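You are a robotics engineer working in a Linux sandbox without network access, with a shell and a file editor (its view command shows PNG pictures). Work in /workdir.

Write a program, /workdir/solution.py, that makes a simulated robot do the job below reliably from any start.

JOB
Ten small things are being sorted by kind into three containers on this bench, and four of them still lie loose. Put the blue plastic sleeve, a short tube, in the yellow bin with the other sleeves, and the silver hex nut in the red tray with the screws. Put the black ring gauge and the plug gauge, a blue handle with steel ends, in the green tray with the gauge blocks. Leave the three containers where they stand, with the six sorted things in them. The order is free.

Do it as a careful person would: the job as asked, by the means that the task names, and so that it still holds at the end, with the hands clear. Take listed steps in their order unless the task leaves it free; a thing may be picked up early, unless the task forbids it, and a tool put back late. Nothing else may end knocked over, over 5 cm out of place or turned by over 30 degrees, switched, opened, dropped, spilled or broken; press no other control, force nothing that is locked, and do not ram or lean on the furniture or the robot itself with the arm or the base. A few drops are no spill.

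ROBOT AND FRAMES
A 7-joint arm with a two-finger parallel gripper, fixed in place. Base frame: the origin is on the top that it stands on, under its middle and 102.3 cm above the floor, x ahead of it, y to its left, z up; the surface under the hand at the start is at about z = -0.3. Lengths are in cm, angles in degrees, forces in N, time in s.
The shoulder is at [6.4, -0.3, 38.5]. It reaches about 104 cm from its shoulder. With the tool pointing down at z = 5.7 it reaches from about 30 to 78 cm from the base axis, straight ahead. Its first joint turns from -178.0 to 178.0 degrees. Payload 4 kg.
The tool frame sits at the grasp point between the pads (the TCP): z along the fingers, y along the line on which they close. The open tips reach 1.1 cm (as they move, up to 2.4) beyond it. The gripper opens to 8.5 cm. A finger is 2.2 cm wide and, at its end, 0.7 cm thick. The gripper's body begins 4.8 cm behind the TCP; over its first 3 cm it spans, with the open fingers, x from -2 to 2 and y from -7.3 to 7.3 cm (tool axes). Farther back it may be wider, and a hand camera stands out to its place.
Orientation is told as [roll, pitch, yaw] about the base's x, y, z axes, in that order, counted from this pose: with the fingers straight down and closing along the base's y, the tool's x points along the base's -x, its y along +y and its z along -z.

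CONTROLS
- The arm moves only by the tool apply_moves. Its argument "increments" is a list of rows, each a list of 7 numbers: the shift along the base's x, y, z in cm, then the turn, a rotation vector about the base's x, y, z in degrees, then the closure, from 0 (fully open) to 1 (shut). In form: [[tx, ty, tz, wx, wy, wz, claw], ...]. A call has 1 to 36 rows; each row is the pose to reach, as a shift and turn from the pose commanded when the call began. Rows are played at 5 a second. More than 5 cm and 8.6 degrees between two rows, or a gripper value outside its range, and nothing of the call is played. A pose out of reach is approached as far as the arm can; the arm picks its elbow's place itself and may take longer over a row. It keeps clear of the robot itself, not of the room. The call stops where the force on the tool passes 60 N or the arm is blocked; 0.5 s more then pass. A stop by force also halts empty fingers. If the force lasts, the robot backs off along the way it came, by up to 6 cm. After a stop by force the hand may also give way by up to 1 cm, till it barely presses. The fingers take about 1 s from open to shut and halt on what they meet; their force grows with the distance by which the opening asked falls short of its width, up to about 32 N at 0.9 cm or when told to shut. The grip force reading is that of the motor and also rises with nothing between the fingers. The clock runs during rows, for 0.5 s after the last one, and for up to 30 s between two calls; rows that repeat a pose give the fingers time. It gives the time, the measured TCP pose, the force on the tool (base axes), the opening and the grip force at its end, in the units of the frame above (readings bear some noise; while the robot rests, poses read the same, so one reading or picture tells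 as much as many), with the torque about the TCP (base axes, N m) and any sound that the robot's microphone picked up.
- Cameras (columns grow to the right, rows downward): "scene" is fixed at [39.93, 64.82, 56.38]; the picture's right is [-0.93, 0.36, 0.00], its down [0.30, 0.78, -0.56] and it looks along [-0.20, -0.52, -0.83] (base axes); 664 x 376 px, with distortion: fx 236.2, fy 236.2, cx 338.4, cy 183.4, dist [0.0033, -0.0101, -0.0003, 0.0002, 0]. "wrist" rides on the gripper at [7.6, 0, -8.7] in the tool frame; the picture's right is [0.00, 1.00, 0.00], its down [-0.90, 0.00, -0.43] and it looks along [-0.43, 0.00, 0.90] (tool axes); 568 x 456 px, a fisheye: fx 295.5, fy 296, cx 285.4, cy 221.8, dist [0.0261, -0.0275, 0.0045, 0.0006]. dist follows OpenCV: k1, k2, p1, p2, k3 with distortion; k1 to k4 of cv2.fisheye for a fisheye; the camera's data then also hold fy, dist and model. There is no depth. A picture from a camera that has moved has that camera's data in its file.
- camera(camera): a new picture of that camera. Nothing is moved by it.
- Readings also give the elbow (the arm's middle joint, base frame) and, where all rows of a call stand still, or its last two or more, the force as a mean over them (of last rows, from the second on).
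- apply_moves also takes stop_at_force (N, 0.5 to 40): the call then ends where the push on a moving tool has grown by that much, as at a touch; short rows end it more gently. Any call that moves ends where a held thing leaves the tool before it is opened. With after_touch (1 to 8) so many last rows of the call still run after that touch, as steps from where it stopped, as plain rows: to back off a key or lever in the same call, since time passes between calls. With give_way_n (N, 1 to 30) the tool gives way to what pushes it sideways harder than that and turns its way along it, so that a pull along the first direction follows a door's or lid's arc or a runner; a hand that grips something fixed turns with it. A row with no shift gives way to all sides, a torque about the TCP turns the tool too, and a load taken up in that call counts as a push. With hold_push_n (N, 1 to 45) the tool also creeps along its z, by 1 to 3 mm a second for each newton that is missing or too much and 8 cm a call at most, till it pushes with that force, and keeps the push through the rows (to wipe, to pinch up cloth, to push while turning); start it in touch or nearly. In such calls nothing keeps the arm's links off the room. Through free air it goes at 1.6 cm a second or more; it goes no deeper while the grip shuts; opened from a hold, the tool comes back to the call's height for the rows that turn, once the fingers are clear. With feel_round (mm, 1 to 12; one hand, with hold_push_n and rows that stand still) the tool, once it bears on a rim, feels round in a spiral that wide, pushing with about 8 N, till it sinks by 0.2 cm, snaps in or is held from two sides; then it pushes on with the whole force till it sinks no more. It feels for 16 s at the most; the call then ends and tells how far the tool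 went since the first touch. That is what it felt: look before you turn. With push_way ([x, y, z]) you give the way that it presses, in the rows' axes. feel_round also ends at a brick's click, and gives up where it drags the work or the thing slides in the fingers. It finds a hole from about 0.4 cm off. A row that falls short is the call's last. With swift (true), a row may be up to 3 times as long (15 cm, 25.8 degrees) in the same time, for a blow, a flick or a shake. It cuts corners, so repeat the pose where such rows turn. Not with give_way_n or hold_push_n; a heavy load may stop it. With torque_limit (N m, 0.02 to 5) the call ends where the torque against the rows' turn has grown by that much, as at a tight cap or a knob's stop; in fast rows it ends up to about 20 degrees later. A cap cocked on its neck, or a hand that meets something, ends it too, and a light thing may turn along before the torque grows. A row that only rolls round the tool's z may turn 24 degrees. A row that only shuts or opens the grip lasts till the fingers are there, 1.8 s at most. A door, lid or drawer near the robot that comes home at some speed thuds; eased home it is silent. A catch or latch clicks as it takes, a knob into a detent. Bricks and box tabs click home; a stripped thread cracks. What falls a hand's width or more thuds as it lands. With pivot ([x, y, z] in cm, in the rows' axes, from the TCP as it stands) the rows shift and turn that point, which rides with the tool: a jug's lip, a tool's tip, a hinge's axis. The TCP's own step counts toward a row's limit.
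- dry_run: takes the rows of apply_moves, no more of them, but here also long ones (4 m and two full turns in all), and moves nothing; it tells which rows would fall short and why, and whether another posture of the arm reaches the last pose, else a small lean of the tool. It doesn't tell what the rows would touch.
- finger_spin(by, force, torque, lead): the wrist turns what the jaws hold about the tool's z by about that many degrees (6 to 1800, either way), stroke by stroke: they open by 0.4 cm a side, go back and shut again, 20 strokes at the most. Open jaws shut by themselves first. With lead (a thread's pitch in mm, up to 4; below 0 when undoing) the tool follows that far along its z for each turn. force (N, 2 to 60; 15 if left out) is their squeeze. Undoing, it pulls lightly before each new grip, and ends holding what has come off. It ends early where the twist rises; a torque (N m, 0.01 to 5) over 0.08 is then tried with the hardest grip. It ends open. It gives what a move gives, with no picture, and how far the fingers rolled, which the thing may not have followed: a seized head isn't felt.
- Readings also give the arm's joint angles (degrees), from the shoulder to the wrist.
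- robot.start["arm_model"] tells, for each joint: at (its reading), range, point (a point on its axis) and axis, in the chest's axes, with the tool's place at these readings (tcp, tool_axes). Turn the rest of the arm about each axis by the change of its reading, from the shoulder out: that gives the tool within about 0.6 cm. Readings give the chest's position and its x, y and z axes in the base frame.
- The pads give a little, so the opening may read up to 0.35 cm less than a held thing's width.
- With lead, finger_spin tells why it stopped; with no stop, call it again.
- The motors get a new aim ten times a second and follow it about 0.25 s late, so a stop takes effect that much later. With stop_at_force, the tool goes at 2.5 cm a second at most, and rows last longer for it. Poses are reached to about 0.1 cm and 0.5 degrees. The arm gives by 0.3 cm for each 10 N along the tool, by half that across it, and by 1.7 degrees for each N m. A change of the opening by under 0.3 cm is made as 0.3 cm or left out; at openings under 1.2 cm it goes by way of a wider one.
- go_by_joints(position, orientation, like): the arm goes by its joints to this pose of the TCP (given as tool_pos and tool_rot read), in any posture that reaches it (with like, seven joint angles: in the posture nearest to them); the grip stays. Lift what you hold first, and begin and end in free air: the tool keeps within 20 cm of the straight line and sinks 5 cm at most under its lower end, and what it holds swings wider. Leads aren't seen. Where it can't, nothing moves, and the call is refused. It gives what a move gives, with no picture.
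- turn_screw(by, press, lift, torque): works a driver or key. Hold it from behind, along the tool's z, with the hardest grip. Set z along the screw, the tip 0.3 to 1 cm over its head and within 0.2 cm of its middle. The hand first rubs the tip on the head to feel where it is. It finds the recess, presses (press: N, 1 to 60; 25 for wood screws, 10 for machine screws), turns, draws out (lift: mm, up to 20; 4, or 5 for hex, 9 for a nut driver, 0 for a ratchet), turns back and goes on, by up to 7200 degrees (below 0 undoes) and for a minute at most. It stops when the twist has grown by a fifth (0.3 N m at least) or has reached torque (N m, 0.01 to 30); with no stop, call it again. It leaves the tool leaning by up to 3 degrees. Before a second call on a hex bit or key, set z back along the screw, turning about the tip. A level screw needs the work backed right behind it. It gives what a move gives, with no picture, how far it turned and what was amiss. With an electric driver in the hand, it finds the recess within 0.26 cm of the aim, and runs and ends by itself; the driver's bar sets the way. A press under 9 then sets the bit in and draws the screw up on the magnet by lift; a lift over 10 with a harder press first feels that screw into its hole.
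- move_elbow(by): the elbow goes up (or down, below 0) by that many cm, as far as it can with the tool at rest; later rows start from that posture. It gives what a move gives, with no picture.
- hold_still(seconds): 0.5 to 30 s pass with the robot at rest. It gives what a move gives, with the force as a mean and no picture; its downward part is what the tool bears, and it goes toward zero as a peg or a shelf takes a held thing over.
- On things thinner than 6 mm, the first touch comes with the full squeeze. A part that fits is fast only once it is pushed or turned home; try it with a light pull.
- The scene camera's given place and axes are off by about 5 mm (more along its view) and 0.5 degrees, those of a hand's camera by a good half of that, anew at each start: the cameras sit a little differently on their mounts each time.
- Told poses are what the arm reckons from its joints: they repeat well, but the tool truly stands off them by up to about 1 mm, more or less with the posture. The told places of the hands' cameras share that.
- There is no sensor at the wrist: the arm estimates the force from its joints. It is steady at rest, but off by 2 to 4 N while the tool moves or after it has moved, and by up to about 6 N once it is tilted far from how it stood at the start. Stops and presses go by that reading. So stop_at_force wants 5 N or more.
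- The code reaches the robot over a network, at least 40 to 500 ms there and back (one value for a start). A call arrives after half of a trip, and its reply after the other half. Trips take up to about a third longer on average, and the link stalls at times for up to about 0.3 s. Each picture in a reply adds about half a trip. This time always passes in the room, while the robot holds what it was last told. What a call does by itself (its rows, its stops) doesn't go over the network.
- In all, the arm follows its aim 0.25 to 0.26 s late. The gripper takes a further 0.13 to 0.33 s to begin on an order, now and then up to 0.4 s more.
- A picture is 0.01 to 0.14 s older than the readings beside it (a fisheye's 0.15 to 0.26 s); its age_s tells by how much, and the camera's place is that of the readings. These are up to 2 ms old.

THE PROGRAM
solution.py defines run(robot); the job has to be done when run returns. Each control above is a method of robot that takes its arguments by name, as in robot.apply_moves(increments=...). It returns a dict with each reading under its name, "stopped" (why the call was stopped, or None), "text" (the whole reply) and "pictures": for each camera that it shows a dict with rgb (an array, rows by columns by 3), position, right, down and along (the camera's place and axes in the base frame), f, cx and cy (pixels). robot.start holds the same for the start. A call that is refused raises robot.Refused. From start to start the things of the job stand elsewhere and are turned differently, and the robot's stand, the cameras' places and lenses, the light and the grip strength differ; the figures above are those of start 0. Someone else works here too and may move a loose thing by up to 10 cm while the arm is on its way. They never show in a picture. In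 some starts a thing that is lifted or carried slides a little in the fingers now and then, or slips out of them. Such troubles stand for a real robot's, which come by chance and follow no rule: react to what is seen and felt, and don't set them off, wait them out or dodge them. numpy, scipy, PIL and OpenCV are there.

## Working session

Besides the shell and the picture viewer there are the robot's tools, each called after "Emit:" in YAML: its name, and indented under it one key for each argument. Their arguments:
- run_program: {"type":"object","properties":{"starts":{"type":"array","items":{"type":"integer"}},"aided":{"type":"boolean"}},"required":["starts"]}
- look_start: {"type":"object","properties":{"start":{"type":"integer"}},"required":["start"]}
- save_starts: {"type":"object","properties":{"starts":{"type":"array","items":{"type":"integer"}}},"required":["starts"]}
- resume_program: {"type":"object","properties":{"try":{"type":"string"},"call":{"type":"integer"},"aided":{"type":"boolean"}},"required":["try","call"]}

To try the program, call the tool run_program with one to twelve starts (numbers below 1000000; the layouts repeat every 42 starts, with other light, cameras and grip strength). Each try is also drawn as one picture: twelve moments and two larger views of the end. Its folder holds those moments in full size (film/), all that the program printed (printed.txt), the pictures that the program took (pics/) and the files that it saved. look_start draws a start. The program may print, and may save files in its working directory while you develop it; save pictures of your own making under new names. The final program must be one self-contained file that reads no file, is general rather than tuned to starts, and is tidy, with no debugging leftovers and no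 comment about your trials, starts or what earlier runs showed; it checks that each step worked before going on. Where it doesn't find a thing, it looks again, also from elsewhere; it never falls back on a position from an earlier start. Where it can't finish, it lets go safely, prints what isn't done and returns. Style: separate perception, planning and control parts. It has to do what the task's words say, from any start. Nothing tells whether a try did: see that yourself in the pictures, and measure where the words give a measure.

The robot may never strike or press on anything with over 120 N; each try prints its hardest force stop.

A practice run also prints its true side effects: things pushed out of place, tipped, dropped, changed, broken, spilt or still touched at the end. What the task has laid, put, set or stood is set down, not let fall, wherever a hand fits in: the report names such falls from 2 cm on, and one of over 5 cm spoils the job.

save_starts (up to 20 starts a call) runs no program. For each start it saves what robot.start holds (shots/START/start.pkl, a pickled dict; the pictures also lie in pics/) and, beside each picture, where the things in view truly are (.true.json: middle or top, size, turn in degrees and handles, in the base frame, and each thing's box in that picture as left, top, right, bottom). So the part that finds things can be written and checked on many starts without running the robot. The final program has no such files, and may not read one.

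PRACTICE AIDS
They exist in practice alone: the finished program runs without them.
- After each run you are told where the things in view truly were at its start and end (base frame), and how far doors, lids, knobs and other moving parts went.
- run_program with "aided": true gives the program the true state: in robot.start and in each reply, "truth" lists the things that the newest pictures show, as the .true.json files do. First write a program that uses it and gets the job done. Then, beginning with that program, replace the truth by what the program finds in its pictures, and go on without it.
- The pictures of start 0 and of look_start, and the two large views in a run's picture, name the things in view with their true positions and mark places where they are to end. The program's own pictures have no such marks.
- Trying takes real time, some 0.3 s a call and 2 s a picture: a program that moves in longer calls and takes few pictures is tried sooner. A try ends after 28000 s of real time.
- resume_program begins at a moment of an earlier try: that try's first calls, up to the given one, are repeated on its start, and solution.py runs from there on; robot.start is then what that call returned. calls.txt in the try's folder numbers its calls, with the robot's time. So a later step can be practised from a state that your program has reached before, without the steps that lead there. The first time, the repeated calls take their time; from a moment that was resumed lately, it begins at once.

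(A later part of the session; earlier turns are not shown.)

Emit:
run_program:
  starts: [5,6,9,15,19,20,27]
  aided: true

```text
start 5: the program ran to its end; ended at 153 s after 89 calls; force stops 0; side effects: none; picture: runs/006_start5/film.png
truly, at the start (base frame, cm): protective sleeve middle [31.8, 6.7, 2.1], turned 107.0 degrees; yellow parts bin top [52.4, -20.3, -0.2], turned 142.0 degrees; hex nut middle [27.4, -9.4, 0.2], turned -27.0 degrees; reject tray top [30.2, -40.5, -0.1], turned 132.0 degrees; ring gauge middle [68.7, -27.6, 0.4], turned -89.0 degrees; pass tray top [66.0, -45.8, -0.1], turned 132.0 degrees; plug gauge middle [79.6, -30.1, 0.4], turned -162.0 degrees; spray bottle trigger middle [42.0, 5.9, 22.0], turned to -0.0 degrees (shut 0.0, open 20.0); protective sleeve middle [48.1, -25.9, 2.5], turned 132.0 degrees; parts bin middle [52.4, -20.3, 3.7], turned 142.0 degrees; protective sleeve middle [56.7, -14.8, 2.5], turned 132.0 degrees; spray bottle middle [39.6, 8.6, 12.9], turned 132.0 degrees; cap screw middle [36.8, -41.3, 0.9], turned 132.0 degrees; reject tray middle [30.2, -40.5, 0.6], turned 132.0 degrees; cap screw middle [31.3, -46.9, 2.1], turned 132.0 degrees
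truly, at the end (base frame, cm): protective sleeve middle [50.8, -20.6, 2.5], turned 163.0 degrees; yellow parts bin top [52.4, -20.3, -0.2], turned 142.0 degrees; hex nut middle [30.3, -39.0, 0.7], turned -57.0 degrees; reject tray top [30.2, -40.5, -0.1], turned 132.0 degrees; ring gauge middle [62.1, -41.5, 0.9], turned -129.0 degrees; pass tray top [66.0, -45.8, -0.1], turned 132.0 degrees; plug gauge middle [67.3, -47.3, 0.9], turned -162.0 degrees; pass tray middle [66.0, -45.8, 0.6], turned 132.0 degrees; gauge block middle [69.2, -53.7, 0.4], turned 132.0 degrees; gauge block middle [73.6, -49.7, 0.4], turned 132.0 degrees; protective sleeve middle [48.1, -25.9, 2.5], turned 132.0 degrees; parts bin middle [52.4, -20.3, 3.7], turned 142.0 degrees; cap screw middle [36.8, -41.3, 0.9], turned 132.0 degrees; protective sleeve middle [56.7, -14.8, 2.5], turned 132.0 degrees; cap screw middle [31.3, -46.9, 2.1], turned 132.0 degrees; reject tray middle [30.2, -40.5, 0.6], turned 132.0 degrees
truly, parts that move: spray bottle trigger turns from 0 (shut) to 20 (open) degrees: -0 at the start, -0 to -0 on the way, -0 at the end

start 6: the program crashed; ended at 1 s after 2 calls; force stops 0; side effects: none; picture: runs/006_start6/film.png
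truly, at the start (base frame, cm): protective sleeve middle [19.9, 24.1, 2.3], turned 1.0 degrees; yellow parts bin top [35.4, 56.9, 0.0], turned -129.0 degrees; hex nut middle [40.5, 18.8, 0.4], turned 80.0 degrees; reject tray top [55.2, 34.4, 0.1], turned -139.0 degrees; ring gauge middle [20.2, 68.2, 0.6], turned 15.0 degrees; pass tray top [61.1, 70.2, 0.1], turned -139.0 degrees; plug gauge middle [40.7, 79.2, 0.6], turned 156.0 degrees; spray bottle trigger middle [9.1, 47.1, 22.1], turned to -0.0 degrees (shut 0.0, open 20.0); spray bottle middle [6.3, 44.7, 13.1], turned -139.0 degrees; protective sleeve middle [30.0, 61.3, 2.7], turned -139.0 degrees; parts bin middle [35.4, 56.9, 3.9], turned -129.0 degrees; oil can middle [-21.4, 30.8, 8.9], turned -109.0 degrees
truly, at the end (base frame, cm): protective sleeve middle [19.9, 24.1, 2.3], turned 1.0 degrees; yellow parts bin top [35.4, 56.9, 0.0], turned -129.0 degrees; hex nut middle [40.5, 18.8, 0.4], turned 80.0 degrees; reject tray top [55.2, 34.4, 0.1], turned -139.0 degrees; ring gauge middle [20.2, 68.2, 0.6], turned 15.0 degrees; pass tray top [61.1, 70.2, 0.1], turned -139.0 degrees; plug gauge middle [40.7, 79.2, 0.6], turned 156.0 degrees; spray bottle trigger middle [9.1, 47.1, 22.1], turned to -0.0 degrees (shut 0.0, open 20.0); spray bottle middle [6.3, 44.7, 13.1], turned -139.0 degrees
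truly, parts that move: spray bottle trigger turns from 0 (shut) to 20 (open) degrees: -0 at the start, -0 to -0 on the way, -0 at the end
Traceback (most recent call last):
  File "solution.py", line 835, in run
    arm.unwind(kin.to_poses(np.array([*(kin.shoulder[:2]+48*np.array([np.cos(b),np.sin(b)])),40,0,-20*DEG,0])))
    ~~~~~~~~~~^^^^^^^^^^^^^^^^^^^^^^^^^^^^^^^^^^^^^^^^^^^^^^^^^^^^^^^^^^^^^^^^^^^^^^^^^^^^^^^^^^^^^^^^^^^^^^^^^
  File "solution.py", line 776, in unwind
    self.reading = self.robot.go_by_joints(position=pose.position.tolist(), orientation=angles.tolist(), like=like)
                   ~~~~~~~~~~~~~~~~~~~~~~~^^^^^^^^^^^^^^^^^^^^^^^^^^^^^^^^^^^^^^^^^^^^^^^^^^^^^^^^^^^^^^^^^^^^^^^^^
Refused: it found no way there; nothing moved

start 9: the program ran to its end; ended at 202 s after 90 calls; force stops 0; side effects: none; picture: runs/006_start9/film.png
truly, at the start (base frame, cm): protective sleeve middle [31.7, -1.6, 2.5], turned -113.0 degrees; yellow parts bin top [45.8, 26.9, 0.2], turned -169.0 degrees; hex nut middle [10.5, 24.1, 0.6], turned -166.0 degrees; reject tray top [46.5, -3.1, 0.3], turned -179.0 degrees; ring gauge middle [59.8, 39.6, 0.8], turned 149.0 degrees; pass tray top [74.0, 20.5, 0.3], turned -179.0 degrees; plug gauge middle [73.8, 39.7, 0.8], turned -146.0 degrees; cap screw middle [52.1, -6.5, 2.5], turned -179.0 degrees; cap screw middle [51.5, 1.4, 1.3], turned -179.0 degrees; reject tray middle [46.5, -3.1, 1.0], turned -179.0 degrees; protective sleeve middle [47.2, 20.0, 2.9], turned -179.0 degrees; parts bin middle [45.8, 26.9, 4.1], turned -169.0 degrees; pass tray middle [74.0, 20.5, 1.0], turned -179.0 degrees
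truly, at the end (base frame, cm): protective sleeve middle [44.8, 26.6, 2.9], turned -64.0 degrees; yellow parts bin top [45.8, 26.9, 0.2], turned -169.0 degrees; hex nut middle [45.4, -6.1, 1.1], turned -45.0 degrees; reject tray top [46.5, -3.1, 0.3], turned -179.0 degrees; ring gauge middle [68.0, 20.3, 1.3], turned 130.0 degrees; pass tray top [74.0, 20.5, 0.3], turned -179.0 degrees; plug gauge middle [76.0, 20.5, 1.3], turned -106.0 degrees; pass tray middle [74.0, 20.5, 1.0], turned -179.0 degrees; gauge block middle [82.0, 17.7, 0.8], turned -179.0 degrees; gauge block middle [81.9, 23.7, 0.8], turned -179.0 degrees; protective sleeve middle [47.2, 20.0, 2.9], turned -179.0 degrees; parts bin middle [45.8, 26.9, 4.1], turned -169.0 degrees; cap screw middle [51.5, 1.4, 1.3], turned -179.0 degrees; protective sleeve middle [44.4, 33.7, 2.9], turned -179.0 degrees; cap screw middle [52.1, -6.5, 2.5], turned -179.0 degrees; reject tray middle [46.5, -3.1, 1.0], turned -179.0 degrees
truly, parts that move: spray bottle trigger turns from 0 (shut) to 20 (open) degrees: -0 at the start, -0 to -0 on the way, -0 at the end

start 15: the program crashed; ended at 1 s after 2 calls; force stops 0; side effects: none; picture: runs/006_start15/film.png
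truly, at the start (base frame, cm): protective sleeve middle [27.8, 74.9, 1.9], turned -141.0 degrees; yellow parts bin top [35.1, 41.0, -0.4], turned 97.0 degrees; hex nut middle [16.6, 43.7, 0.0], turned 89.0 degrees; reject tray top [5.2, 42.5, -0.3], turned 87.0 degrees; ring gauge middle [40.9, 16.3, 0.2], turned 109.0 degrees; pass tray top [26.7, 13.4, -0.3], turned 87.0 degrees; plug gauge middle [42.5, 3.3, 0.2], turned 68.0 degrees; cap screw middle [1.4, 37.2, 1.9], turned 87.0 degrees; reject tray middle [5.2, 42.5, 0.4], turned 87.0 degrees; cap screw middle [9.3, 37.2, 0.7], turned 87.0 degrees; protective sleeve middle [28.2, 40.1, 2.3], turned 87.0 degrees; parts bin middle [35.1, 41.0, 3.5], turned 97.0 degrees
truly, at the end (base frame, cm): protective sleeve middle [27.8, 74.9, 1.9], turned -141.0 degrees; yellow parts bin top [35.1, 41.0, -0.4], turned 97.0 degrees; hex nut middle [16.6, 43.7, 0.0], turned 89.0 degrees; reject tray top [5.2, 42.5, -0.3], turned 87.0 degrees; ring gauge middle [40.9, 16.3, 0.2], turned 109.0 degrees; pass tray top [26.7, 13.4, -0.3], turned 87.0 degrees; plug gauge middle [42.5, 3.3, 0.2], turned 68.0 degrees; cap screw middle [1.4, 37.2, 1.9], turned 87.0 degrees; cap screw middle [9.3, 37.2, 0.7], turned 87.0 degrees; reject tray middle [5.2, 42.5, 0.4], turned 87.0 degrees; protective sleeve middle [28.2, 40.1, 2.3], turned 87.0 degrees
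Traceback (most recent call last):
  File "solution.py", line 835, in run
    arm.unwind(kin.to_poses(np.array([*(kin.shoulder[:2]+48*np.array([np.cos(b),np.sin(b)])),40,0,-20*DEG,0])))
    ~~~~~~~~~~^^^^^^^^^^^^^^^^^^^^^^^^^^^^^^^^^^^^^^^^^^^^^^^^^^^^^^^^^^^^^^^^^^^^^^^^^^^^^^^^^^^^^^^^^^^^^^^^^
  File "solution.py", line 776, in unwind
    self.reading = self.robot.go_by_joints(position=pose.position.tolist(), orientation=angles.tolist(), like=like)
                   ~~~~~~~~~~~~~~~~~~~~~~~^^^^^^^^^^^^^^^^^^^^^^^^^^^^^^^^^^^^^^^^^^^^^^^^^^^^^^^^^^^^^^^^^^^^^^^^^
Refused: it found no way there; nothing moved

start 19: the program ran to its end; ended at 189 s after 103 calls; force stops 0; side effects: none; picture: runs/006_start19/film.png
truly, at the start (base frame, cm): protective sleeve middle [7.5, 26.9, 2.1], turned 143.0 degrees; yellow parts bin top [24.7, 61.1, -0.2], turned -126.0 degrees; hex nut middle [4.6, 40.2, 0.2], turned -60.0 degrees; reject tray top [45.6, 39.6, -0.1], turned -136.0 degrees; ring gauge middle [33.9, 80.8, 0.4], turned 159.0 degrees; pass tray top [49.7, 75.6, -0.1], turned -136.0 degrees; plug gauge middle [39.2, 90.6, 0.4], turned -51.0 degrees; spray bottle trigger middle [-1.2, 50.0, 21.9], turned to -0.0 degrees (shut 0.0, open 20.0); protective sleeve middle [30.4, 57.0, 2.5], turned -136.0 degrees; spray bottle middle [-3.8, 47.5, 12.9], turned -136.0 degrees; parts bin middle [24.7, 61.1, 3.7], turned -126.0 degrees; protective sleeve middle [19.1, 65.3, 2.5], turned -136.0 degrees; reject tray middle [45.6, 39.6, 0.6], turned -136.0 degrees; cap screw middle [46.2, 46.3, 0.9], turned -136.0 degrees; cap screw middle [52.0, 40.9, 2.1], turned -136.0 degrees
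truly, at the end (base frame, cm): protective sleeve middle [24.6, 61.2, 2.5], turned 73.0 degrees; hex nut middle [41.4, 37.0, 0.7], turned -10.0 degrees; reject tray top [45.6, 39.6, -0.1], turned -136.0 degrees; ring gauge middle [45.3, 71.5, 0.9], turned 109.0 degrees; pass tray top [49.7, 75.6, -0.1], turned -136.0 degrees; plug gauge middle [52.5, 78.4, 0.9], turned -123.0 degrees; pass tray middle [49.7, 75.6, 0.6], turned -136.0 degrees; gauge block middle [57.6, 78.9, 0.4], turned -136.0 degrees; gauge block middle [53.4, 83.3, 0.4], turned -136.0 degrees; protective sleeve middle [30.4, 57.0, 2.5], turned -136.0 degrees; parts bin middle [24.7, 61.1, 3.7], turned -126.0 degrees; cap screw middle [46.2, 46.3, 0.9], turned -136.0 degrees; protective sleeve middle [19.1, 65.3, 2.5], turned -136.0 degrees; cap screw middle [52.0, 40.9, 2.1], turned -136.0 degrees; reject tray middle [45.6, 39.6, 0.6], turned -136.0 degrees
truly, parts that move: spray bottle trigger turns from 0 (shut) to 20 (open) degrees: -0 at the start, -0 to -0 on the way, -0 at the end

start 20: the program ran to its end; ended at 169 s after 89 calls; force stops 0; side effects: none; picture: runs/006_start20/film.png
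truly, at the start (base frame, cm): protective sleeve middle [39.5, 32.6, 2.5], turned -77.0 degrees; yellow parts bin top [57.4, 15.4, 0.2], turned -168.0 degrees; hex nut middle [17.2, 8.3, 0.6], turned -13.0 degrees; reject tray top [58.6, -14.6, 0.3], turned -178.0 degrees; ring gauge middle [95.0, 38.3, 0.8], turned -164.0 degrees; pass tray top [85.6, 9.6, 0.3], turned -178.0 degrees; plug gauge middle [87.6, 37.3, 0.8], turned -99.0 degrees; spray bottle trigger middle [30.7, 24.3, 22.3], turned to -0.0 degrees (shut 0.0, open 20.0); protective sleeve middle [55.8, 22.2, 2.9], turned -178.0 degrees; parts bin middle [57.4, 15.4, 4.1], turned -168.0 degrees; spray bottle middle [27.0, 24.1, 13.3], turned -178.0 degrees; protective sleeve middle [58.9, 8.6, 2.9], turned -178.0 degrees
truly, at the end (base frame, cm): protective sleeve middle [57.4, 15.5, 2.9], turned -67.0 degrees; yellow parts bin top [57.4, 15.4, 0.2], turned -168.0 degrees; hex nut middle [56.6, -13.6, 1.1], turned -3.0 degrees; reject tray top [58.6, -14.6, 0.3], turned -178.0 degrees; ring gauge middle [80.7, 11.2, 1.3], turned -115.0 degrees; pass tray top [85.6, 9.6, 0.3], turned -178.0 degrees; plug gauge middle [88.6, 9.5, 1.3], turned -97.0 degrees; pass tray middle [85.6, 9.6, 1.0], turned -178.0 degrees; gauge block middle [93.7, 6.9, 0.8], turned -178.0 degrees; gauge block middle [93.5, 12.9, 0.8], turned -178.0 degrees; protective sleeve middle [58.9, 8.6, 2.9], turned -178.0 degrees; parts bin middle [57.4, 15.4, 4.1], turned -168.0 degrees; cap screw middle [63.5, -10.0, 1.3], turned -178.0 degrees; protective sleeve middle [55.8, 22.2, 2.9], turned -178.0 degrees; cap screw middle [64.3, -17.8, 2.5], turned -178.0 degrees; reject tray middle [58.6, -14.6, 1.0], turned -178.0 degrees
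truly, parts that move: spray bottle trigger turns from 0 (shut) to 20 (open) degrees: -0 at the start, -0 to -0 on the way, -0 at the end

start 27: the program ran to its end; ended at 203 s after 101 calls; force stops 0; side effects: none; picture: runs/006_start27/film.png
truly, at the start (base frame, cm): protective sleeve middle [21.6, 20.5, 1.9], turned -20.0 degrees; yellow parts bin top [58.2, 32.8, -0.4], turned -171.0 degrees; hex nut middle [40.0, 6.6, 0.0], turned 33.0 degrees; reject tray top [57.6, 2.8, -0.3], turned 179.0 degrees; ring gauge middle [76.8, 47.8, 0.2], turned -97.0 degrees; pass tray top [86.0, 25.3, -0.3], turned 179.0 degrees; plug gauge middle [94.7, 38.4, 0.2], turned -22.0 degrees; cap screw middle [62.8, 7.1, 0.7], turned 179.0 degrees; reject tray middle [57.6, 2.8, 0.4], turned 179.0 degrees; cap screw middle [63.1, -0.8, 1.9], turned 179.0 degrees; protective sleeve middle [59.3, 25.9, 2.3], turned 179.0 degrees; parts bin middle [58.2, 32.8, 3.5], turned -171.0 degrees; spray bottle trigger middle [32.0, 43.3, 21.7], turned to -0.0 degrees (shut 0.0, open 20.0); protective sleeve middle [57.1, 39.7, 2.3], turned 179.0 degrees
truly, at the end (base frame, cm): protective sleeve middle [58.2, 32.9, 2.3], turned -100.0 degrees; yellow parts bin top [58.2, 32.8, -0.4], turned -171.0 degrees; hex nut middle [56.8, 2.8, 0.5], turned 3.0 degrees; reject tray top [57.6, 2.8, -0.3], turned 179.0 degrees; ring gauge middle [80.2, 25.5, 0.7], turned -127.0 degrees; pass tray top [86.0, 25.3, -0.3], turned 179.0 degrees; plug gauge middle [89.2, 24.2, 0.7], turned 19.0 degrees; pass tray middle [86.0, 25.3, 0.4], turned 179.0 degrees; gauge block middle [94.0, 22.2, 0.2], turned 179.0 degrees; gauge block middle [94.1, 28.2, 0.2], turned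 179.0 degrees; protective sleeve middle [59.3, 25.9, 2.3], turned 179.0 degrees; cap screw middle [62.8, 7.1, 0.7], turned 179.0 degrees; parts bin middle [58.2, 32.8, 3.5], turned -171.0 degrees; cap screw middle [63.1, -0.8, 1.9], turned 179.0 degrees; protective sleeve middle [57.1, 39.7, 2.3], turned 179.0 degrees; reject tray middle [57.6, 2.8, 0.4], turned 179.0 degrees
truly, parts that move: spray bottle trigger turns from 0 (shut) to 20 (open) degrees: -0 at the start, -0 to -0 on the way, -0 at the end
```

```bash
cd /workdir/runs; for s in 5 9 19 20 27; do echo == $s; grep -h -E "^(touch|PLAN|GRIP|FAILED|DRAG|NO)|elbow" 006_start$s/dbg.txt | sed 's/stopped in row .*tool got//; s/; the commanded.*//' | cut -c1-150 | tr '\n' '|' | sed 's/|PLAN/\nPLAN/g'; echo; done; grep -h "mv " 006_*/dbg.txt | grep -o "\['.*" | sed "s/'mean force[^']*'//; s/[0-9.]\+/N/g" | sort | uniq -c | cut -c1-250; grep -A1 -E "^DRAGGED" 006_start{19,27}/dbg.txt | grep DRAG; grep -h "^plug" 006_start{19,27}/dbg.txt
```

```text
== 5
touch  2.41 [-0.7, -0.2, 1.5]|   elbow [ 24.4 -11.9  74.4] [21.29, -16.89, 73.89] 40.2 [-46.3, 33.1, -17.2, 138.9, -24.0, 23.9, 97.6] [28.08, -2.82, 14.79]
PLAN sleeve [120.0, 10.0, -10.0, 0.0, 0.0, 6.2, 2.6]  place 0.43 cpu 0.1|GRIP sleeve 3.72|   elbow [ 36.  -13.7  64.7] [37.89, -9.38, 64.21] 62.3 [-15.5, 52.0, 17.3, 77.8, -14.5, 66.7, -38.5] [51.47, -20.45, 15.02]|   elbow [ 17.2 -20.3  73.6] [11.72, -23.3, 72.99] 80.1 [-74.9, 35.1, -18.0, 138.0, -19.2, 20.3, 112.8] [24.06, -14.66, 13.45]
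PLAN hex nut [0.0, 10.0, 0.0, 0.0, 0.0, 5.5, 0.0]  place 0.0 cpu 0.1|GRIP hex nut 3.08|   elbow [ 24.1 -28.9  63.1] [27.9, -26.48, 62.71] 95.9 [-49.5, 54.7, 14.1, 92.4, -15.5, 44.9, 14.0] [30.38, -39.35, 6.47]
PLAN ring gauge [90.0, 0.0, 0.0, 0.0, 0.0, 8.3, 0.0]  place 1.8 cpu 0.8|GRIP ring gauge 5.88
PLAN plug gauge [180.0, -25.0, 0.0, 0.0, 0.0, 4.6, 0.3]  place 2.0 cpu 0.7|GRIP plug gauge 2.2|
== 9
touch  2.4000000000000004 [-0.4, -0.1, 1.2]
PLAN sleeve [110.0, 10.0, 0.0, 0.0, 0.0, 6.2, 0.0]  place 0.5 cpu 0.2|GRIP sleeve 3.81|   elbow [22.6 15.7 73.8] [26.7, 11.39, 73.3] 86.5 [30.3, 34.4, -17.4, 136.2, -19.2, 22.4, 111.1] [16.36, 22.04, 13.86]
PLAN hex nut [350.0, -60.0, 0.0, 0.0, 0.0, 5.5, 4.2]  place 0.16 cpu 0.3|   elbow [37.7 23.1 53.6] [40.31, 19.29, 53.3] 96.3 [30.2, 69.5, -8.3, 101.4, -22.8, 64.9, 167.5] [15.18, 24.42, 7.16]|GRIP hex nut 3.03|   elbow [38.6 23.2 51.4] [41.41, 18.81, 51.21] 120.6 [28.8, 72.6, -7.8, 127.5, -79.7, -69.8, -21.0] [44.91, -5.22, 6.54]|   elbow [31.2 18.6 66.6] [28.2, 22.71, 66.09] 139.2 [46.7, 48.7, 18.0, 87.5, -26.0, 32.4, 20.5] [55.6, 36.55, 14.57]
PLAN ring gauge [250.0, 0.0, 0.0, 0.0, 0.0, 8.3, 0.0]  place 1.8 cpu 0.5|GRIP ring gauge 5.88
PLAN plug gauge [180.0, -15.0, 0.0, 0.0, 0.0, 4.6, 0.1]  place 0.99 cpu 0.3|GRIP plug gauge 2.19|
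== 19
touch  2.42 [0.8, -0.5, 0.8]
PLAN sleeve [300.0, 5.0, 0.0, 0.0, 0.0, 6.2, 0.0]  place 0.31 cpu 0.1|GRIP sleeve 3.76|   elbow [11.2 21.8 74.1] [16.69, 20.51, 73.59] 69.3 [63.9, 33.6, -16.4, 137.3, 61.7, -4.7, -48.2] [7.18, 35.09, 13.73]
PLAN hex nut [60.0, 5.0, 0.0, 0.0, 0.0, 5.5, 0.1]  place 0.0 cpu 0.1|GRIP hex nut 3.08|   elbow [30.  25.2 62.2] [33.8, 21.51, 61.59] 86.8 [38.6, 56.8, -13.4, 86.5, 16.9, 43.8, -9.6] [41.38, 36.94, 6.45]
PLAN ring gauge [300.0, -30.0, 0.0, 0.0, 0.0, 8.3, 0.9]  place 1.8 cpu 0.3|GRIP ring gauge 5.88
PLAN plug gauge [180.0, -45.0, -30.0, -21.0, 0.0, 5.2, 4.6] DRAG place 2.86 cpu 0.5|   elbow [22.3 38.3 44.4] [25.6, 36.79, 43.89] 130.9 [62.7, 82.8, -13.7, 42.3, -40.0, 6.9, 100.2] [36.15, 86.45, 7.69]|GRIP plug gauge 0.89|DRAGGED Part(name='plug gauge', foot=array([34.7       , 82.80577137, -0.6       ]), yaw=np.float64(-2.0420352248333655), lying=True)|   elbow [18.7 36.6 54.8] [14.79, 37.99, 54.29] 149.3 [77.8, 67.7, 19.7, 49.1, -25.6, 41.1, 12.8] [32.3, 75.79, 13.12]
PLAN plug gauge [180.0, -55.0, -20.0, -21.0, 0.0, 5.3, 4.4]  place 4.4 cpu 0.2|   elbow [23.3 38.1 43.2] [29.99, 34.5, 40.9] 160.9 [56.0, 87.1, -31.3, 43.1, -8.7, -0.4, 70.6] [37.73, 86.44, 7.29]|GRIP plug gauge 1.96|   elbow [22.  38.6 43.5] [15.81, 40.82, 41.8] 178.9 [77.3, 85.1, 29.9, 47.0, 66.3, 9.0, -85.4] [51.36, 77.92, 6.82]|
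== 20
touch  2.4000000000000004 [-1.3, -1.2, 0.9]
PLAN sleeve [120.0, 0.0, 0.0, 0.0, 0.0, 6.2, 0.0]  place 0.14 cpu 0.1|GRIP sleeve 3.76|   elbow [30.9 -6.5 71.7] [29.81, -10.98, 71.4] 72.3 [-23.5, 38.7, -11.6, 137.9, -11.9, 29.0, 118.3] [22.32, 2.52, 12.96]
PLAN hex nut [0.0, 30.0, 0.0, 0.0, 0.0, 5.5, 0.5]  place 0.0 cpu 0.1|   elbow [37.8  5.1 65.6] [37.11, 9.2, 65.29] 80.5 [17.5, 50.3, 11.4, 137.8, -43.1, 28.6, 23.5] [18.69, 7.97, 7.6]|GRIP hex nut 3.07
PLAN ring gauge [180.0, -55.0, 10.0, 0.0, 0.0, 8.3, 4.1]  place 2.11 cpu 0.2|GRIP ring gauge 6.04|   elbow [47.1 -8.5 41.1] [46.6, -10.69, 40.91] 122.3 [-14.0, 86.8, -8.6, 36.1, -53.0, 65.7, 101.7] [80.47, 10.53, 6.54]|   elbow [39.8  5.1 63. ] [39.21, 10.11, 62.3] 133.3 [17.9, 55.1, 21.2, 62.9, -23.0, 50.5, 13.8] [75.53, 10.56, 19.05]
PLAN plug gauge [180.0, -30.0, -20.0, -7.0, 0.0, 3.9, 2.0]  place 3.71 cpu 0.6|GRIP plug gauge 1.91|
== 27
touch  2.41 [-0.8, 0.2, 1.5]
PLAN sleeve [70.0, 5.0, 0.0, 0.0, 0.0, 6.2, 0.0]  place 0.37 cpu 0.1|GRIP sleeve 3.81
PLAN hex nut [0.0, 0.0, 0.0, 0.0, 0.0, 5.5, 0.0]  place 0.0 cpu 0.1|GRIP hex nut 3.08
PLAN ring gauge [130.0, -30.0, 0.0, 0.0, 0.0, 8.3, 0.4]  place 1.8 cpu 0.3|GRIP ring gauge 5.88
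PLAN plug gauge [0.0, -60.0, -20.0, 35.0, -2.4, 7.1, 8.5] DRAG place 3.3 cpu 0.7|   elbow [39.8 24.9 40.9] [37.99, 27.29, 40.4] 142.9 [41.2, 87.1, 16.0, 41.1, 83.3, 23.7, -94.6] [87.2, 40.62, 7.04]|GRIP plug gauge 1.32|FAILED plug gauge the move was stopped: stopped in row 11: the held thing left the tool|   elbow [37.2 15.8 61.9] [35.4, 19.69, 61.19] 169.4 [34.8, 57.0, 20.4, 53.3, 157.0, -47.5, -168.1] [75.47, 35.28, 23.48]
PLAN plug gauge [0.0, -40.0, 0.0, -7.0, 0.0, 5.1, 1.1]  place 3.42 cpu 0.7|GRIP plug gauge 2.21|   elbow [41.4 10.3 58.7] [40.51, 13.81, 58.3] 200.4 [22.7, 61.7, 16.9, 54.2, 158.0, -41.5, -167.9] [81.29, 22.0, 17.27]|
      1 ['stopped in row N: the held thing left the tool; the commanded pose is now the measured one']
      1 ['the forearm leant on something, up to N N']
     97 []
006_start19/dbg.txt:DRAGGED Part(name='plug gauge', foot=array([34.7       , 82.80577137, -0.6       ]), yaw=np.float64(-2.0420352248333655), lying=True)
plug gauge {'name': 'plug gauge', 'centre': [39.2, 90.6, 0.4], 'size': [11.4, 2.2, 1.9], 'yaw': -51.0, 'tilt': 0, 'foot_top_z': [-0.6, 1.3]}
plug gauge {'name': 'plug gauge', 'centre': [40.0, 90.8, 0.4], 'size': [11.4, 2.2, 1.9], 'yaw': -65.0, 'tilt': 60, 'foot_top_z': [-1.1, 1.8]}
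plug gauge {'name': 'plug gauge', 'centre': [94.7, 38.4, 0.2], 'size': [11.4, 2.2, 1.9], 'yaw': -22.0, 'tilt': 0, 'foot_top_z': [-0.8, 1.1]}
plug gauge {'name': 'plug gauge', 'centre': [87.2, 41.3, 0.2], 'size': [11.4, 2.2, 1.9], 'yaw': 46.0, 'tilt': 60, 'foot_top_z': [-1.3, 1.6]}
```

```bash
cd /workdir/runs; grep -B3 -A3 "leant" 006_*/dbg.txt | cut -c1-260; grep -A12 "DRAG " 006_start19/dbg.txt | cut -c1-200
```

```text
006_start19/dbg.txt-{'name': 'plug gauge', 'centre': [40.0, 91.4, 0.4], 'size': [11.4, 2.2, 1.9], 'yaw': -64.0, 'tilt': 0, 'foot_top_z': [-0.6, 1.3]}
006_start19/dbg.txt-   mv t=142.1 n=10 [32.98, 82.47, 2.25] err [-0.11 -0.08 -0.39] F [0.6, 0.2, 1.1] w 0.89/0.80 ff 0 [99, 99, 74, 36, -40, 32, -16]  
006_start19/dbg.txt-   mv t=143.6 n=2 [33.0, 82.51, 2.35] err [0.02 0.04 0.1 ] F [0.0, 0.6, 3.6] w 2.56/2.60 ff 0 [99, 99, 74, 36, -40, 32, -16]  ['mean force: [0.28, 0.07, 2.68]']
006_start19/dbg.txt:   mv t=145.2 n=5 [30.45, 80.58, 4.94] err [-0.09 -0.1  -0.15] F [0.1, -0.8, 0.9] w 2.56/2.60 ff 0 [106, 95, 71, 47, -41, 29, -12]  ['the forearm leant on something, up to 7 N']
006_start19/dbg.txt-DRAGGED Part(name='plug gauge', foot=array([34.7       , 82.80577137, -0.6       ]), yaw=np.float64(-2.0420352248333655), lying=True)
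006_start19/dbg.txt-   mv t=147.5 n=7 [32.29, 75.71, 13.08] err [ 0.07 -0.01  0.07] F [-0.1, 0.6, 1.3] w 2.56/2.60 ff 0 [84, 71, 40, 50, -51, 47, 24]  
006_start19/dbg.txt-   elbow [18.7 36.6 54.8] [14.79, 37.99, 54.29] 149.3 [77.8, 67.7, 19.7, 49.1, -25.6, 41.1, 12.8] [32.3, 75.79, 13.12]
PLAN plug gauge [180.0, -45.0, -30.0, -21.0, 0.0, 5.2, 4.6] DRAG place 2.86 cpu 0.5
   mv t=124.5 n=2 [35.88, 81.59, 11.52] err [0.08 0.01 0.06] F [-1.1, -1.6, 3.0] w 5.24/5.21 ff 0 [66, 75, -14, 40, 20, 31, -9]  ['mean force: [-1.14, -1.62, 3.0]']
   mv t=126.9 n=9 [36.22, 86.38, 7.72] err [0.07 0.02 0.08] F [0.9, -0.6, 0.6] w 5.24/5.21 ff 0 [58, 85, -31, 42, 39, 8, 37]  
   elbow [22.3 38.3 44.4] [25.6, 36.79, 43.89] 130.9 [62.7, 82.8, -13.7, 42.3, -40.0, 6.9, 100.2] [36.15, 86.45, 7.69]
   mv t=134.3 n=12 [38.05, 88.9, 2.99] err [-0.   -0.12 -0.1 ] F [1.0, -0.4, 0.8] w 5.24/5.21 ff 0 [66, 96, 0, 18, -38, 20, 86] G 
   mv t=139.1 n=12 [38.37, 89.42, 3.06] err [0.13 0.14 0.42] F [0.5, 0.1, 4.6] w 0.89/0.80 ff 1 [66, 97, 2, 14, -38, 21, 83]  ['mean force: [-0.11, -0.84, 3.3]']
GRIP plug gauge 0.89
{'name': 'plug gauge', 'centre': [40.0, 91.4, 0.4], 'size': [11.4, 2.2, 1.9], 'yaw': -64.0, 'tilt': 0, 'foot_top_z': [-0.6, 1.3]}
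   mv t=142.1 n=10 [32.98, 82.47, 2.25] err [-0.11 -0.08 -0.39] F [0.6, 0.2, 1.1] w 0.89/0.80 ff 0 [99, 99, 74, 36, -40, 32, -16]  
   mv t=143.6 n=2 [33.0, 82.51, 2.35] err [0.02 0.04 0.1 ] F [0.0, 0.6, 3.6] w 2.56/2.60 ff 0 [99, 99, 74, 36, -40, 32, -16]  ['mean force: [0.28, 0.07, 2.68]']
   mv t=145.2 n=5 [30.45, 80.58, 4.94] err [-0.09 -0.1  -0.15] F [0.1, -0.8, 0.9] w 2.56/2.60 ff 0 [106, 95, 71, 47, -41, 29, -12]  ['the forearm leant on something, up to 7 N']
DRAGGED Part(name='plug gauge', foot=array([34.7       , 82.80577137, -0.6       ]), yaw=np.float64(-2.0420352248333655), lying=True)
   mv t=147.5 n=7 [32.29, 75.71, 13.08] err [ 0.07 -0.01  0.07] F [-0.1, 0.6, 1.3] w 2.56/2.60 ff 0 [84, 71, 40, 50, -51, 47, 24]  
```

```bash
cd /workdir/dev; wc -l *.py; cat p0_common.py; cat p3_control.py; cat dbg.py
```

```text
   88 aided.py
   25 base.py
   29 cam.py
    9 dbg.py
   11 mont.py
   19 offplan.py
  132 p0_common.py
  550 p2_planning.py
   96 p3_control.py
    8 sc.py
    8 sheet.py
    9 tr.py
  984 total
"""Sorts four loose parts into the containers that hold their kind.

Lengths are in cm and angles in radians, in the robot's base frame, unless a
name says otherwise. The file has four parts: the things of the job,
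perception, planning and control.
"""
import heapq
import itertools
from collections import namedtuple
from dataclasses import dataclass, field, replace

import cv2
import numpy as np
from scipy import ndimage, optimize
from scipy.spatial.transform import Rotation

DEG = np.pi / 180
UP = np.array([0.0, 0.0, 1.0])


# =============================================================================
# The things of the job
# =============================================================================

ContainerKind = namedtuple("ContainerKind", "colour length width height wall floor contents_height")
CONTAINERS = {
    "yellow bin": ContainerKind("yellow", 23.0, 14.0, 8.5, 0.5, 0.4, 5.4),
    "red tray": ContainerKind("red", 20.0, 16.0, 2.4, 0.6, 0.5, 4.5),
    "green tray": ContainerKind("green", 24.0, 16.0, 2.4, 0.6, 0.5, 2.0),
}

# Each part is a prism: "length" runs along its axis, and "sides" is 0 where it is round.
PartKind = namedtuple("PartKind", "home diameter length bore sides")
PARTS = {
    "sleeve": PartKind("yellow bin", 3.8, 5.3, 3.0, 0),
    "hex nut": PartKind("red tray", 3.1, 1.5, 1.8, 6),
    "ring gauge": PartKind("green tray", 5.9, 2.0, 2.5, 0),
    "plug gauge": PartKind("green tray", 2.2, 11.4, 0.0, 6),
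}
PLUG_HANDLE_LENGTH = 7.0
PLUG_END_DIAMETER = 1.4

# An upright block with rounded corners; all obstacles are made of these.
Solid = namedtuple("Solid", "x y yaw half_x half_y rounding bottom top")


def turn(axis, angle):
    """Rotation matrices about the axis "x", "y" or "z", for one angle or many."""
    unit = np.eye(3)["xyz".index(axis)]
    return Rotation.from_rotvec(np.multiply.outer(angle, unit)).as_matrix()


def wrap(angle, period=2 * np.pi):
    return (angle + period / 2) % period - period / 2


def combinations(*values):
    """All combinations of the given values, as one flat array for each."""
    return [column.ravel() for column in np.meshgrid(*values, indexing="ij")]


@dataclass
class Container:
    name: str
    foot: np.ndarray  # the middle of its underside
    yaw: float        # the heading of its length
    contents: list = field(default_factory=list)

    @property
    def kind(self):
        return CONTAINERS[self.name]

    @property
    def floor_z(self):
        return self.foot[2] + self.kind.floor

    def to_base(self, local):
        return self.foot + np.asarray(local, float) @ turn("z", self.yaw).T

    def depth_inside(self, points):
        """How far points lie within the walls, seen from above (below 0: not within)."""
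        local = np.abs((points - self.foot) @ turn("z", self.yaw))
        kind = self.kind
        return np.minimum(kind.length / 2 - local[..., 0], kind.width / 2 - local[..., 1]) - kind.wall

    def solids(self):
        kind = self.kind
        a, b, t = kind.length / 2, kind.width / 2, kind.wall / 2
        walls = [(a - t, 0, t, b), (t - a, 0, t, b), (0, b - t, a, t), (0, t - b, a, t)]
        return self.contents + [
            Solid(*self.to_base([x, y, 0])[:2], self.yaw, half_x, half_y, 0,
                  self.foot[2], self.foot[2] + kind.height)
            for x, y, half_x, half_y in walls]


@dataclass
class Part:
    name: str
    foot: np.ndarray  # the point under its middle on what it rests on
    yaw: float        # lying: the heading of its axis; upright: that of a corner
    lying: bool       # whether its axis is level

    @property
    def kind(self):
        return PARTS[self.name]

    @property
    def height(self):
        if not self.lying:
            return self.kind.length
        return self.kind.diameter * (np.cos(30 * DEG) if self.name == "plug gauge" else 1)

    @property
    def radius(self):
        return self.kind.diameter / 2

    @property
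    def middle(self):
        return self.foot + UP * self.height / 2

    def solids(self):
        x, y, z = self.foot
        radius, half, top = self.radius, self.kind.length / 2, z + self.height
        if not self.lying:
            return [Solid(x, y, 0, radius, radius, radius, z, top)]
        if self.name != "plug gauge":
            return [Solid(x, y, self.yaw, half, radius, 0, z, top)]
        end = PLUG_END_DIAMETER / 2
        return [Solid(x, y, self.yaw, PLUG_HANDLE_LENGTH / 2, radius, 0, z, top),
                Solid(x, y, self.yaw, half, end, 0, z, self.middle[2] + end)]


# =============================================================================
# Control
# =============================================================================

ZERO_AXES = np.diag([-1.0, 1.0, -1.0])  # the tool's axes at roll, pitch and yaw 0


class StepFailed(Exception):
    """A step didn't do what it should; the message says how."""


class Arm:
    """Moves the robot and keeps its latest readings."""

    MOST_ROWS = 36
    TOUCH_FORCE = 7.0

    def __init__(self, robot, kinematics):
        self.robot = robot
        self.kinematics = kinematics
        self.reading = robot.start
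        self.opening = FULL_OPENING  # as last asked

    @property
    def pose(self):
        turned = Rotation.from_euler("xyz", self.reading["tool_rot"], degrees=True).as_matrix()
        return Pose(np.array(self.reading["tool_pos"], float), turned @ ZERO_AXES)

    @property
    def width(self):
        return self.reading["width"]

    def play(self, steps, **options):
        """Runs (pose, opening) steps, one a row. Returns why they were stopped, or None."""
        for first in range(0, len(steps), self.MOST_ROWS):
            origin = self.pose
            rows = []
            for pose, self.opening in steps[first:first + self.MOST_ROWS]:
                turned = Rotation.from_matrix(pose.axes @ origin.axes.T).as_rotvec(degrees=True)
                closure = np.clip(1 - self.opening / FULL_OPENING, 0, 1)
                rows.append([float(value) for value in (*(pose.position - origin.position), *turned, closure)])
            self.reading = self.robot.apply_moves(increments=rows, **options)
            dbg_move(self, rows, steps, options)  #DBG
            if self.reading["stopped"]:
                return self.reading["stopped"]
        return None

    def follow(self, path, stride):
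        """Runs along finely spaced poses, a stride a row, and more slowly at corners and ends."""
        positions, axes = path
        moves = np.diff(positions, axis=0)
        slow = [0, len(moves)] + [k + 1 for k in range(len(moves) - 1)
                                  if np.linalg.norm(moves[k + 1] - moves[k]) > 0.6]
        steps, last = [], 0
        for k in range(1, len(positions)):
            ahead = min(k + 1, len(moves))
            if (min(abs(k - corner) for corner in slow) <= 1
                    or np.linalg.norm(positions[ahead] - positions[last]) > stride
                    or Rotation.from_matrix(axes[ahead] @ axes[last].T).magnitude() > 8 * DEG):
                steps.append((Pose(positions[k], axes[k]), self.opening))
                last = k
        stopped = self.play(steps)
        if stopped:
            raise StepFailed(f"the move was stopped: {stopped}")
        if np.linalg.norm(self.pose.position - positions[-1]) > 1.0:
            raise StepFailed("the arm fell short of its aim")

    def slide(self, goal, stride, guarded=False):
        """A short straight move; a guarded one ends at a touch. Returns why it stopped, or None."""
        start = self.pose.position
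        count = max(int(np.ceil(np.linalg.norm(goal.position - start) / stride)), 1)
        steps = [(Pose(position, goal.axes), self.opening)
                 for position in np.linspace(start, goal.position, count + 1)[1:]]
        return self.play(steps, **({"stop_at_force": self.TOUCH_FORCE} if guarded else {}))

    def shift(self, by, stride, guarded=False):
        return self.slide(Pose(self.pose.position + by, self.pose.axes), stride, guarded)

    def set_opening(self, opening):
        if abs(opening - self.opening) > 0.05:
            self.play([(self.pose, opening)] * 2)

    def raise_elbow(self):
        """Brings a drifted elbow back up to where the planner takes it to be."""
        highest = self.kinematics.elbow(self.kinematics.wrist(*self.pose))
        if np.linalg.norm(highest - self.reading["elbow"]) > 7.0:
            self.reading = self.robot.move_elbow(by=float(max(highest[2] - self.reading["elbow"][2], 1.0)))
            log('   elbow', highest.round(1), self.reading['elbow'], self.reading['t'], self.reading['joint angles'], self.reading['tool_pos'])  #DBG

    def unwind(self, pose):
        """Goes by the joints to a pose high over the bench, in the plain elbow-up posture."""
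        angles = Rotation.from_matrix(pose.axes @ ZERO_AXES).as_euler("xyz", degrees=True)
        like = [float(self.kinematics.bearing(pose.position) / DEG), 15.0, 0.0, 95.0, 0.0, 55.0, 0.0]
        self.reading = self.robot.go_by_joints(position=pose.position.tolist(), orientation=angles.tolist(), like=like)


DBG = {}
def log(*a):
    with open('dbg.txt', 'a') as f: print(*a, file=f)
def dbg_move(arm, rows, steps, options):
    r = arm.reading
    extra = [l for l in r['text'].split('\n') if l.split(':')[0] not in ('t','tool_pos','tool_rot','ft_force','torque','width','finger_force','joint angles','elbow','chest position','chest axes',"joints allow a turn about the tool's z of")]
    log('   mv t=%.1f n=%d' % (r['t'], len(rows)), r['tool_pos'], 'err', np.round(arm.pose.position - steps[-1][0].position, 2), 'F', r['ft_force'], 'w %.2f/%.2f ff %.0f' % (r['width'], arm.opening, r['finger_force']), np.round(r['joint angles']).astype(int).tolist(), 'G' if options else '', extra or '')
```

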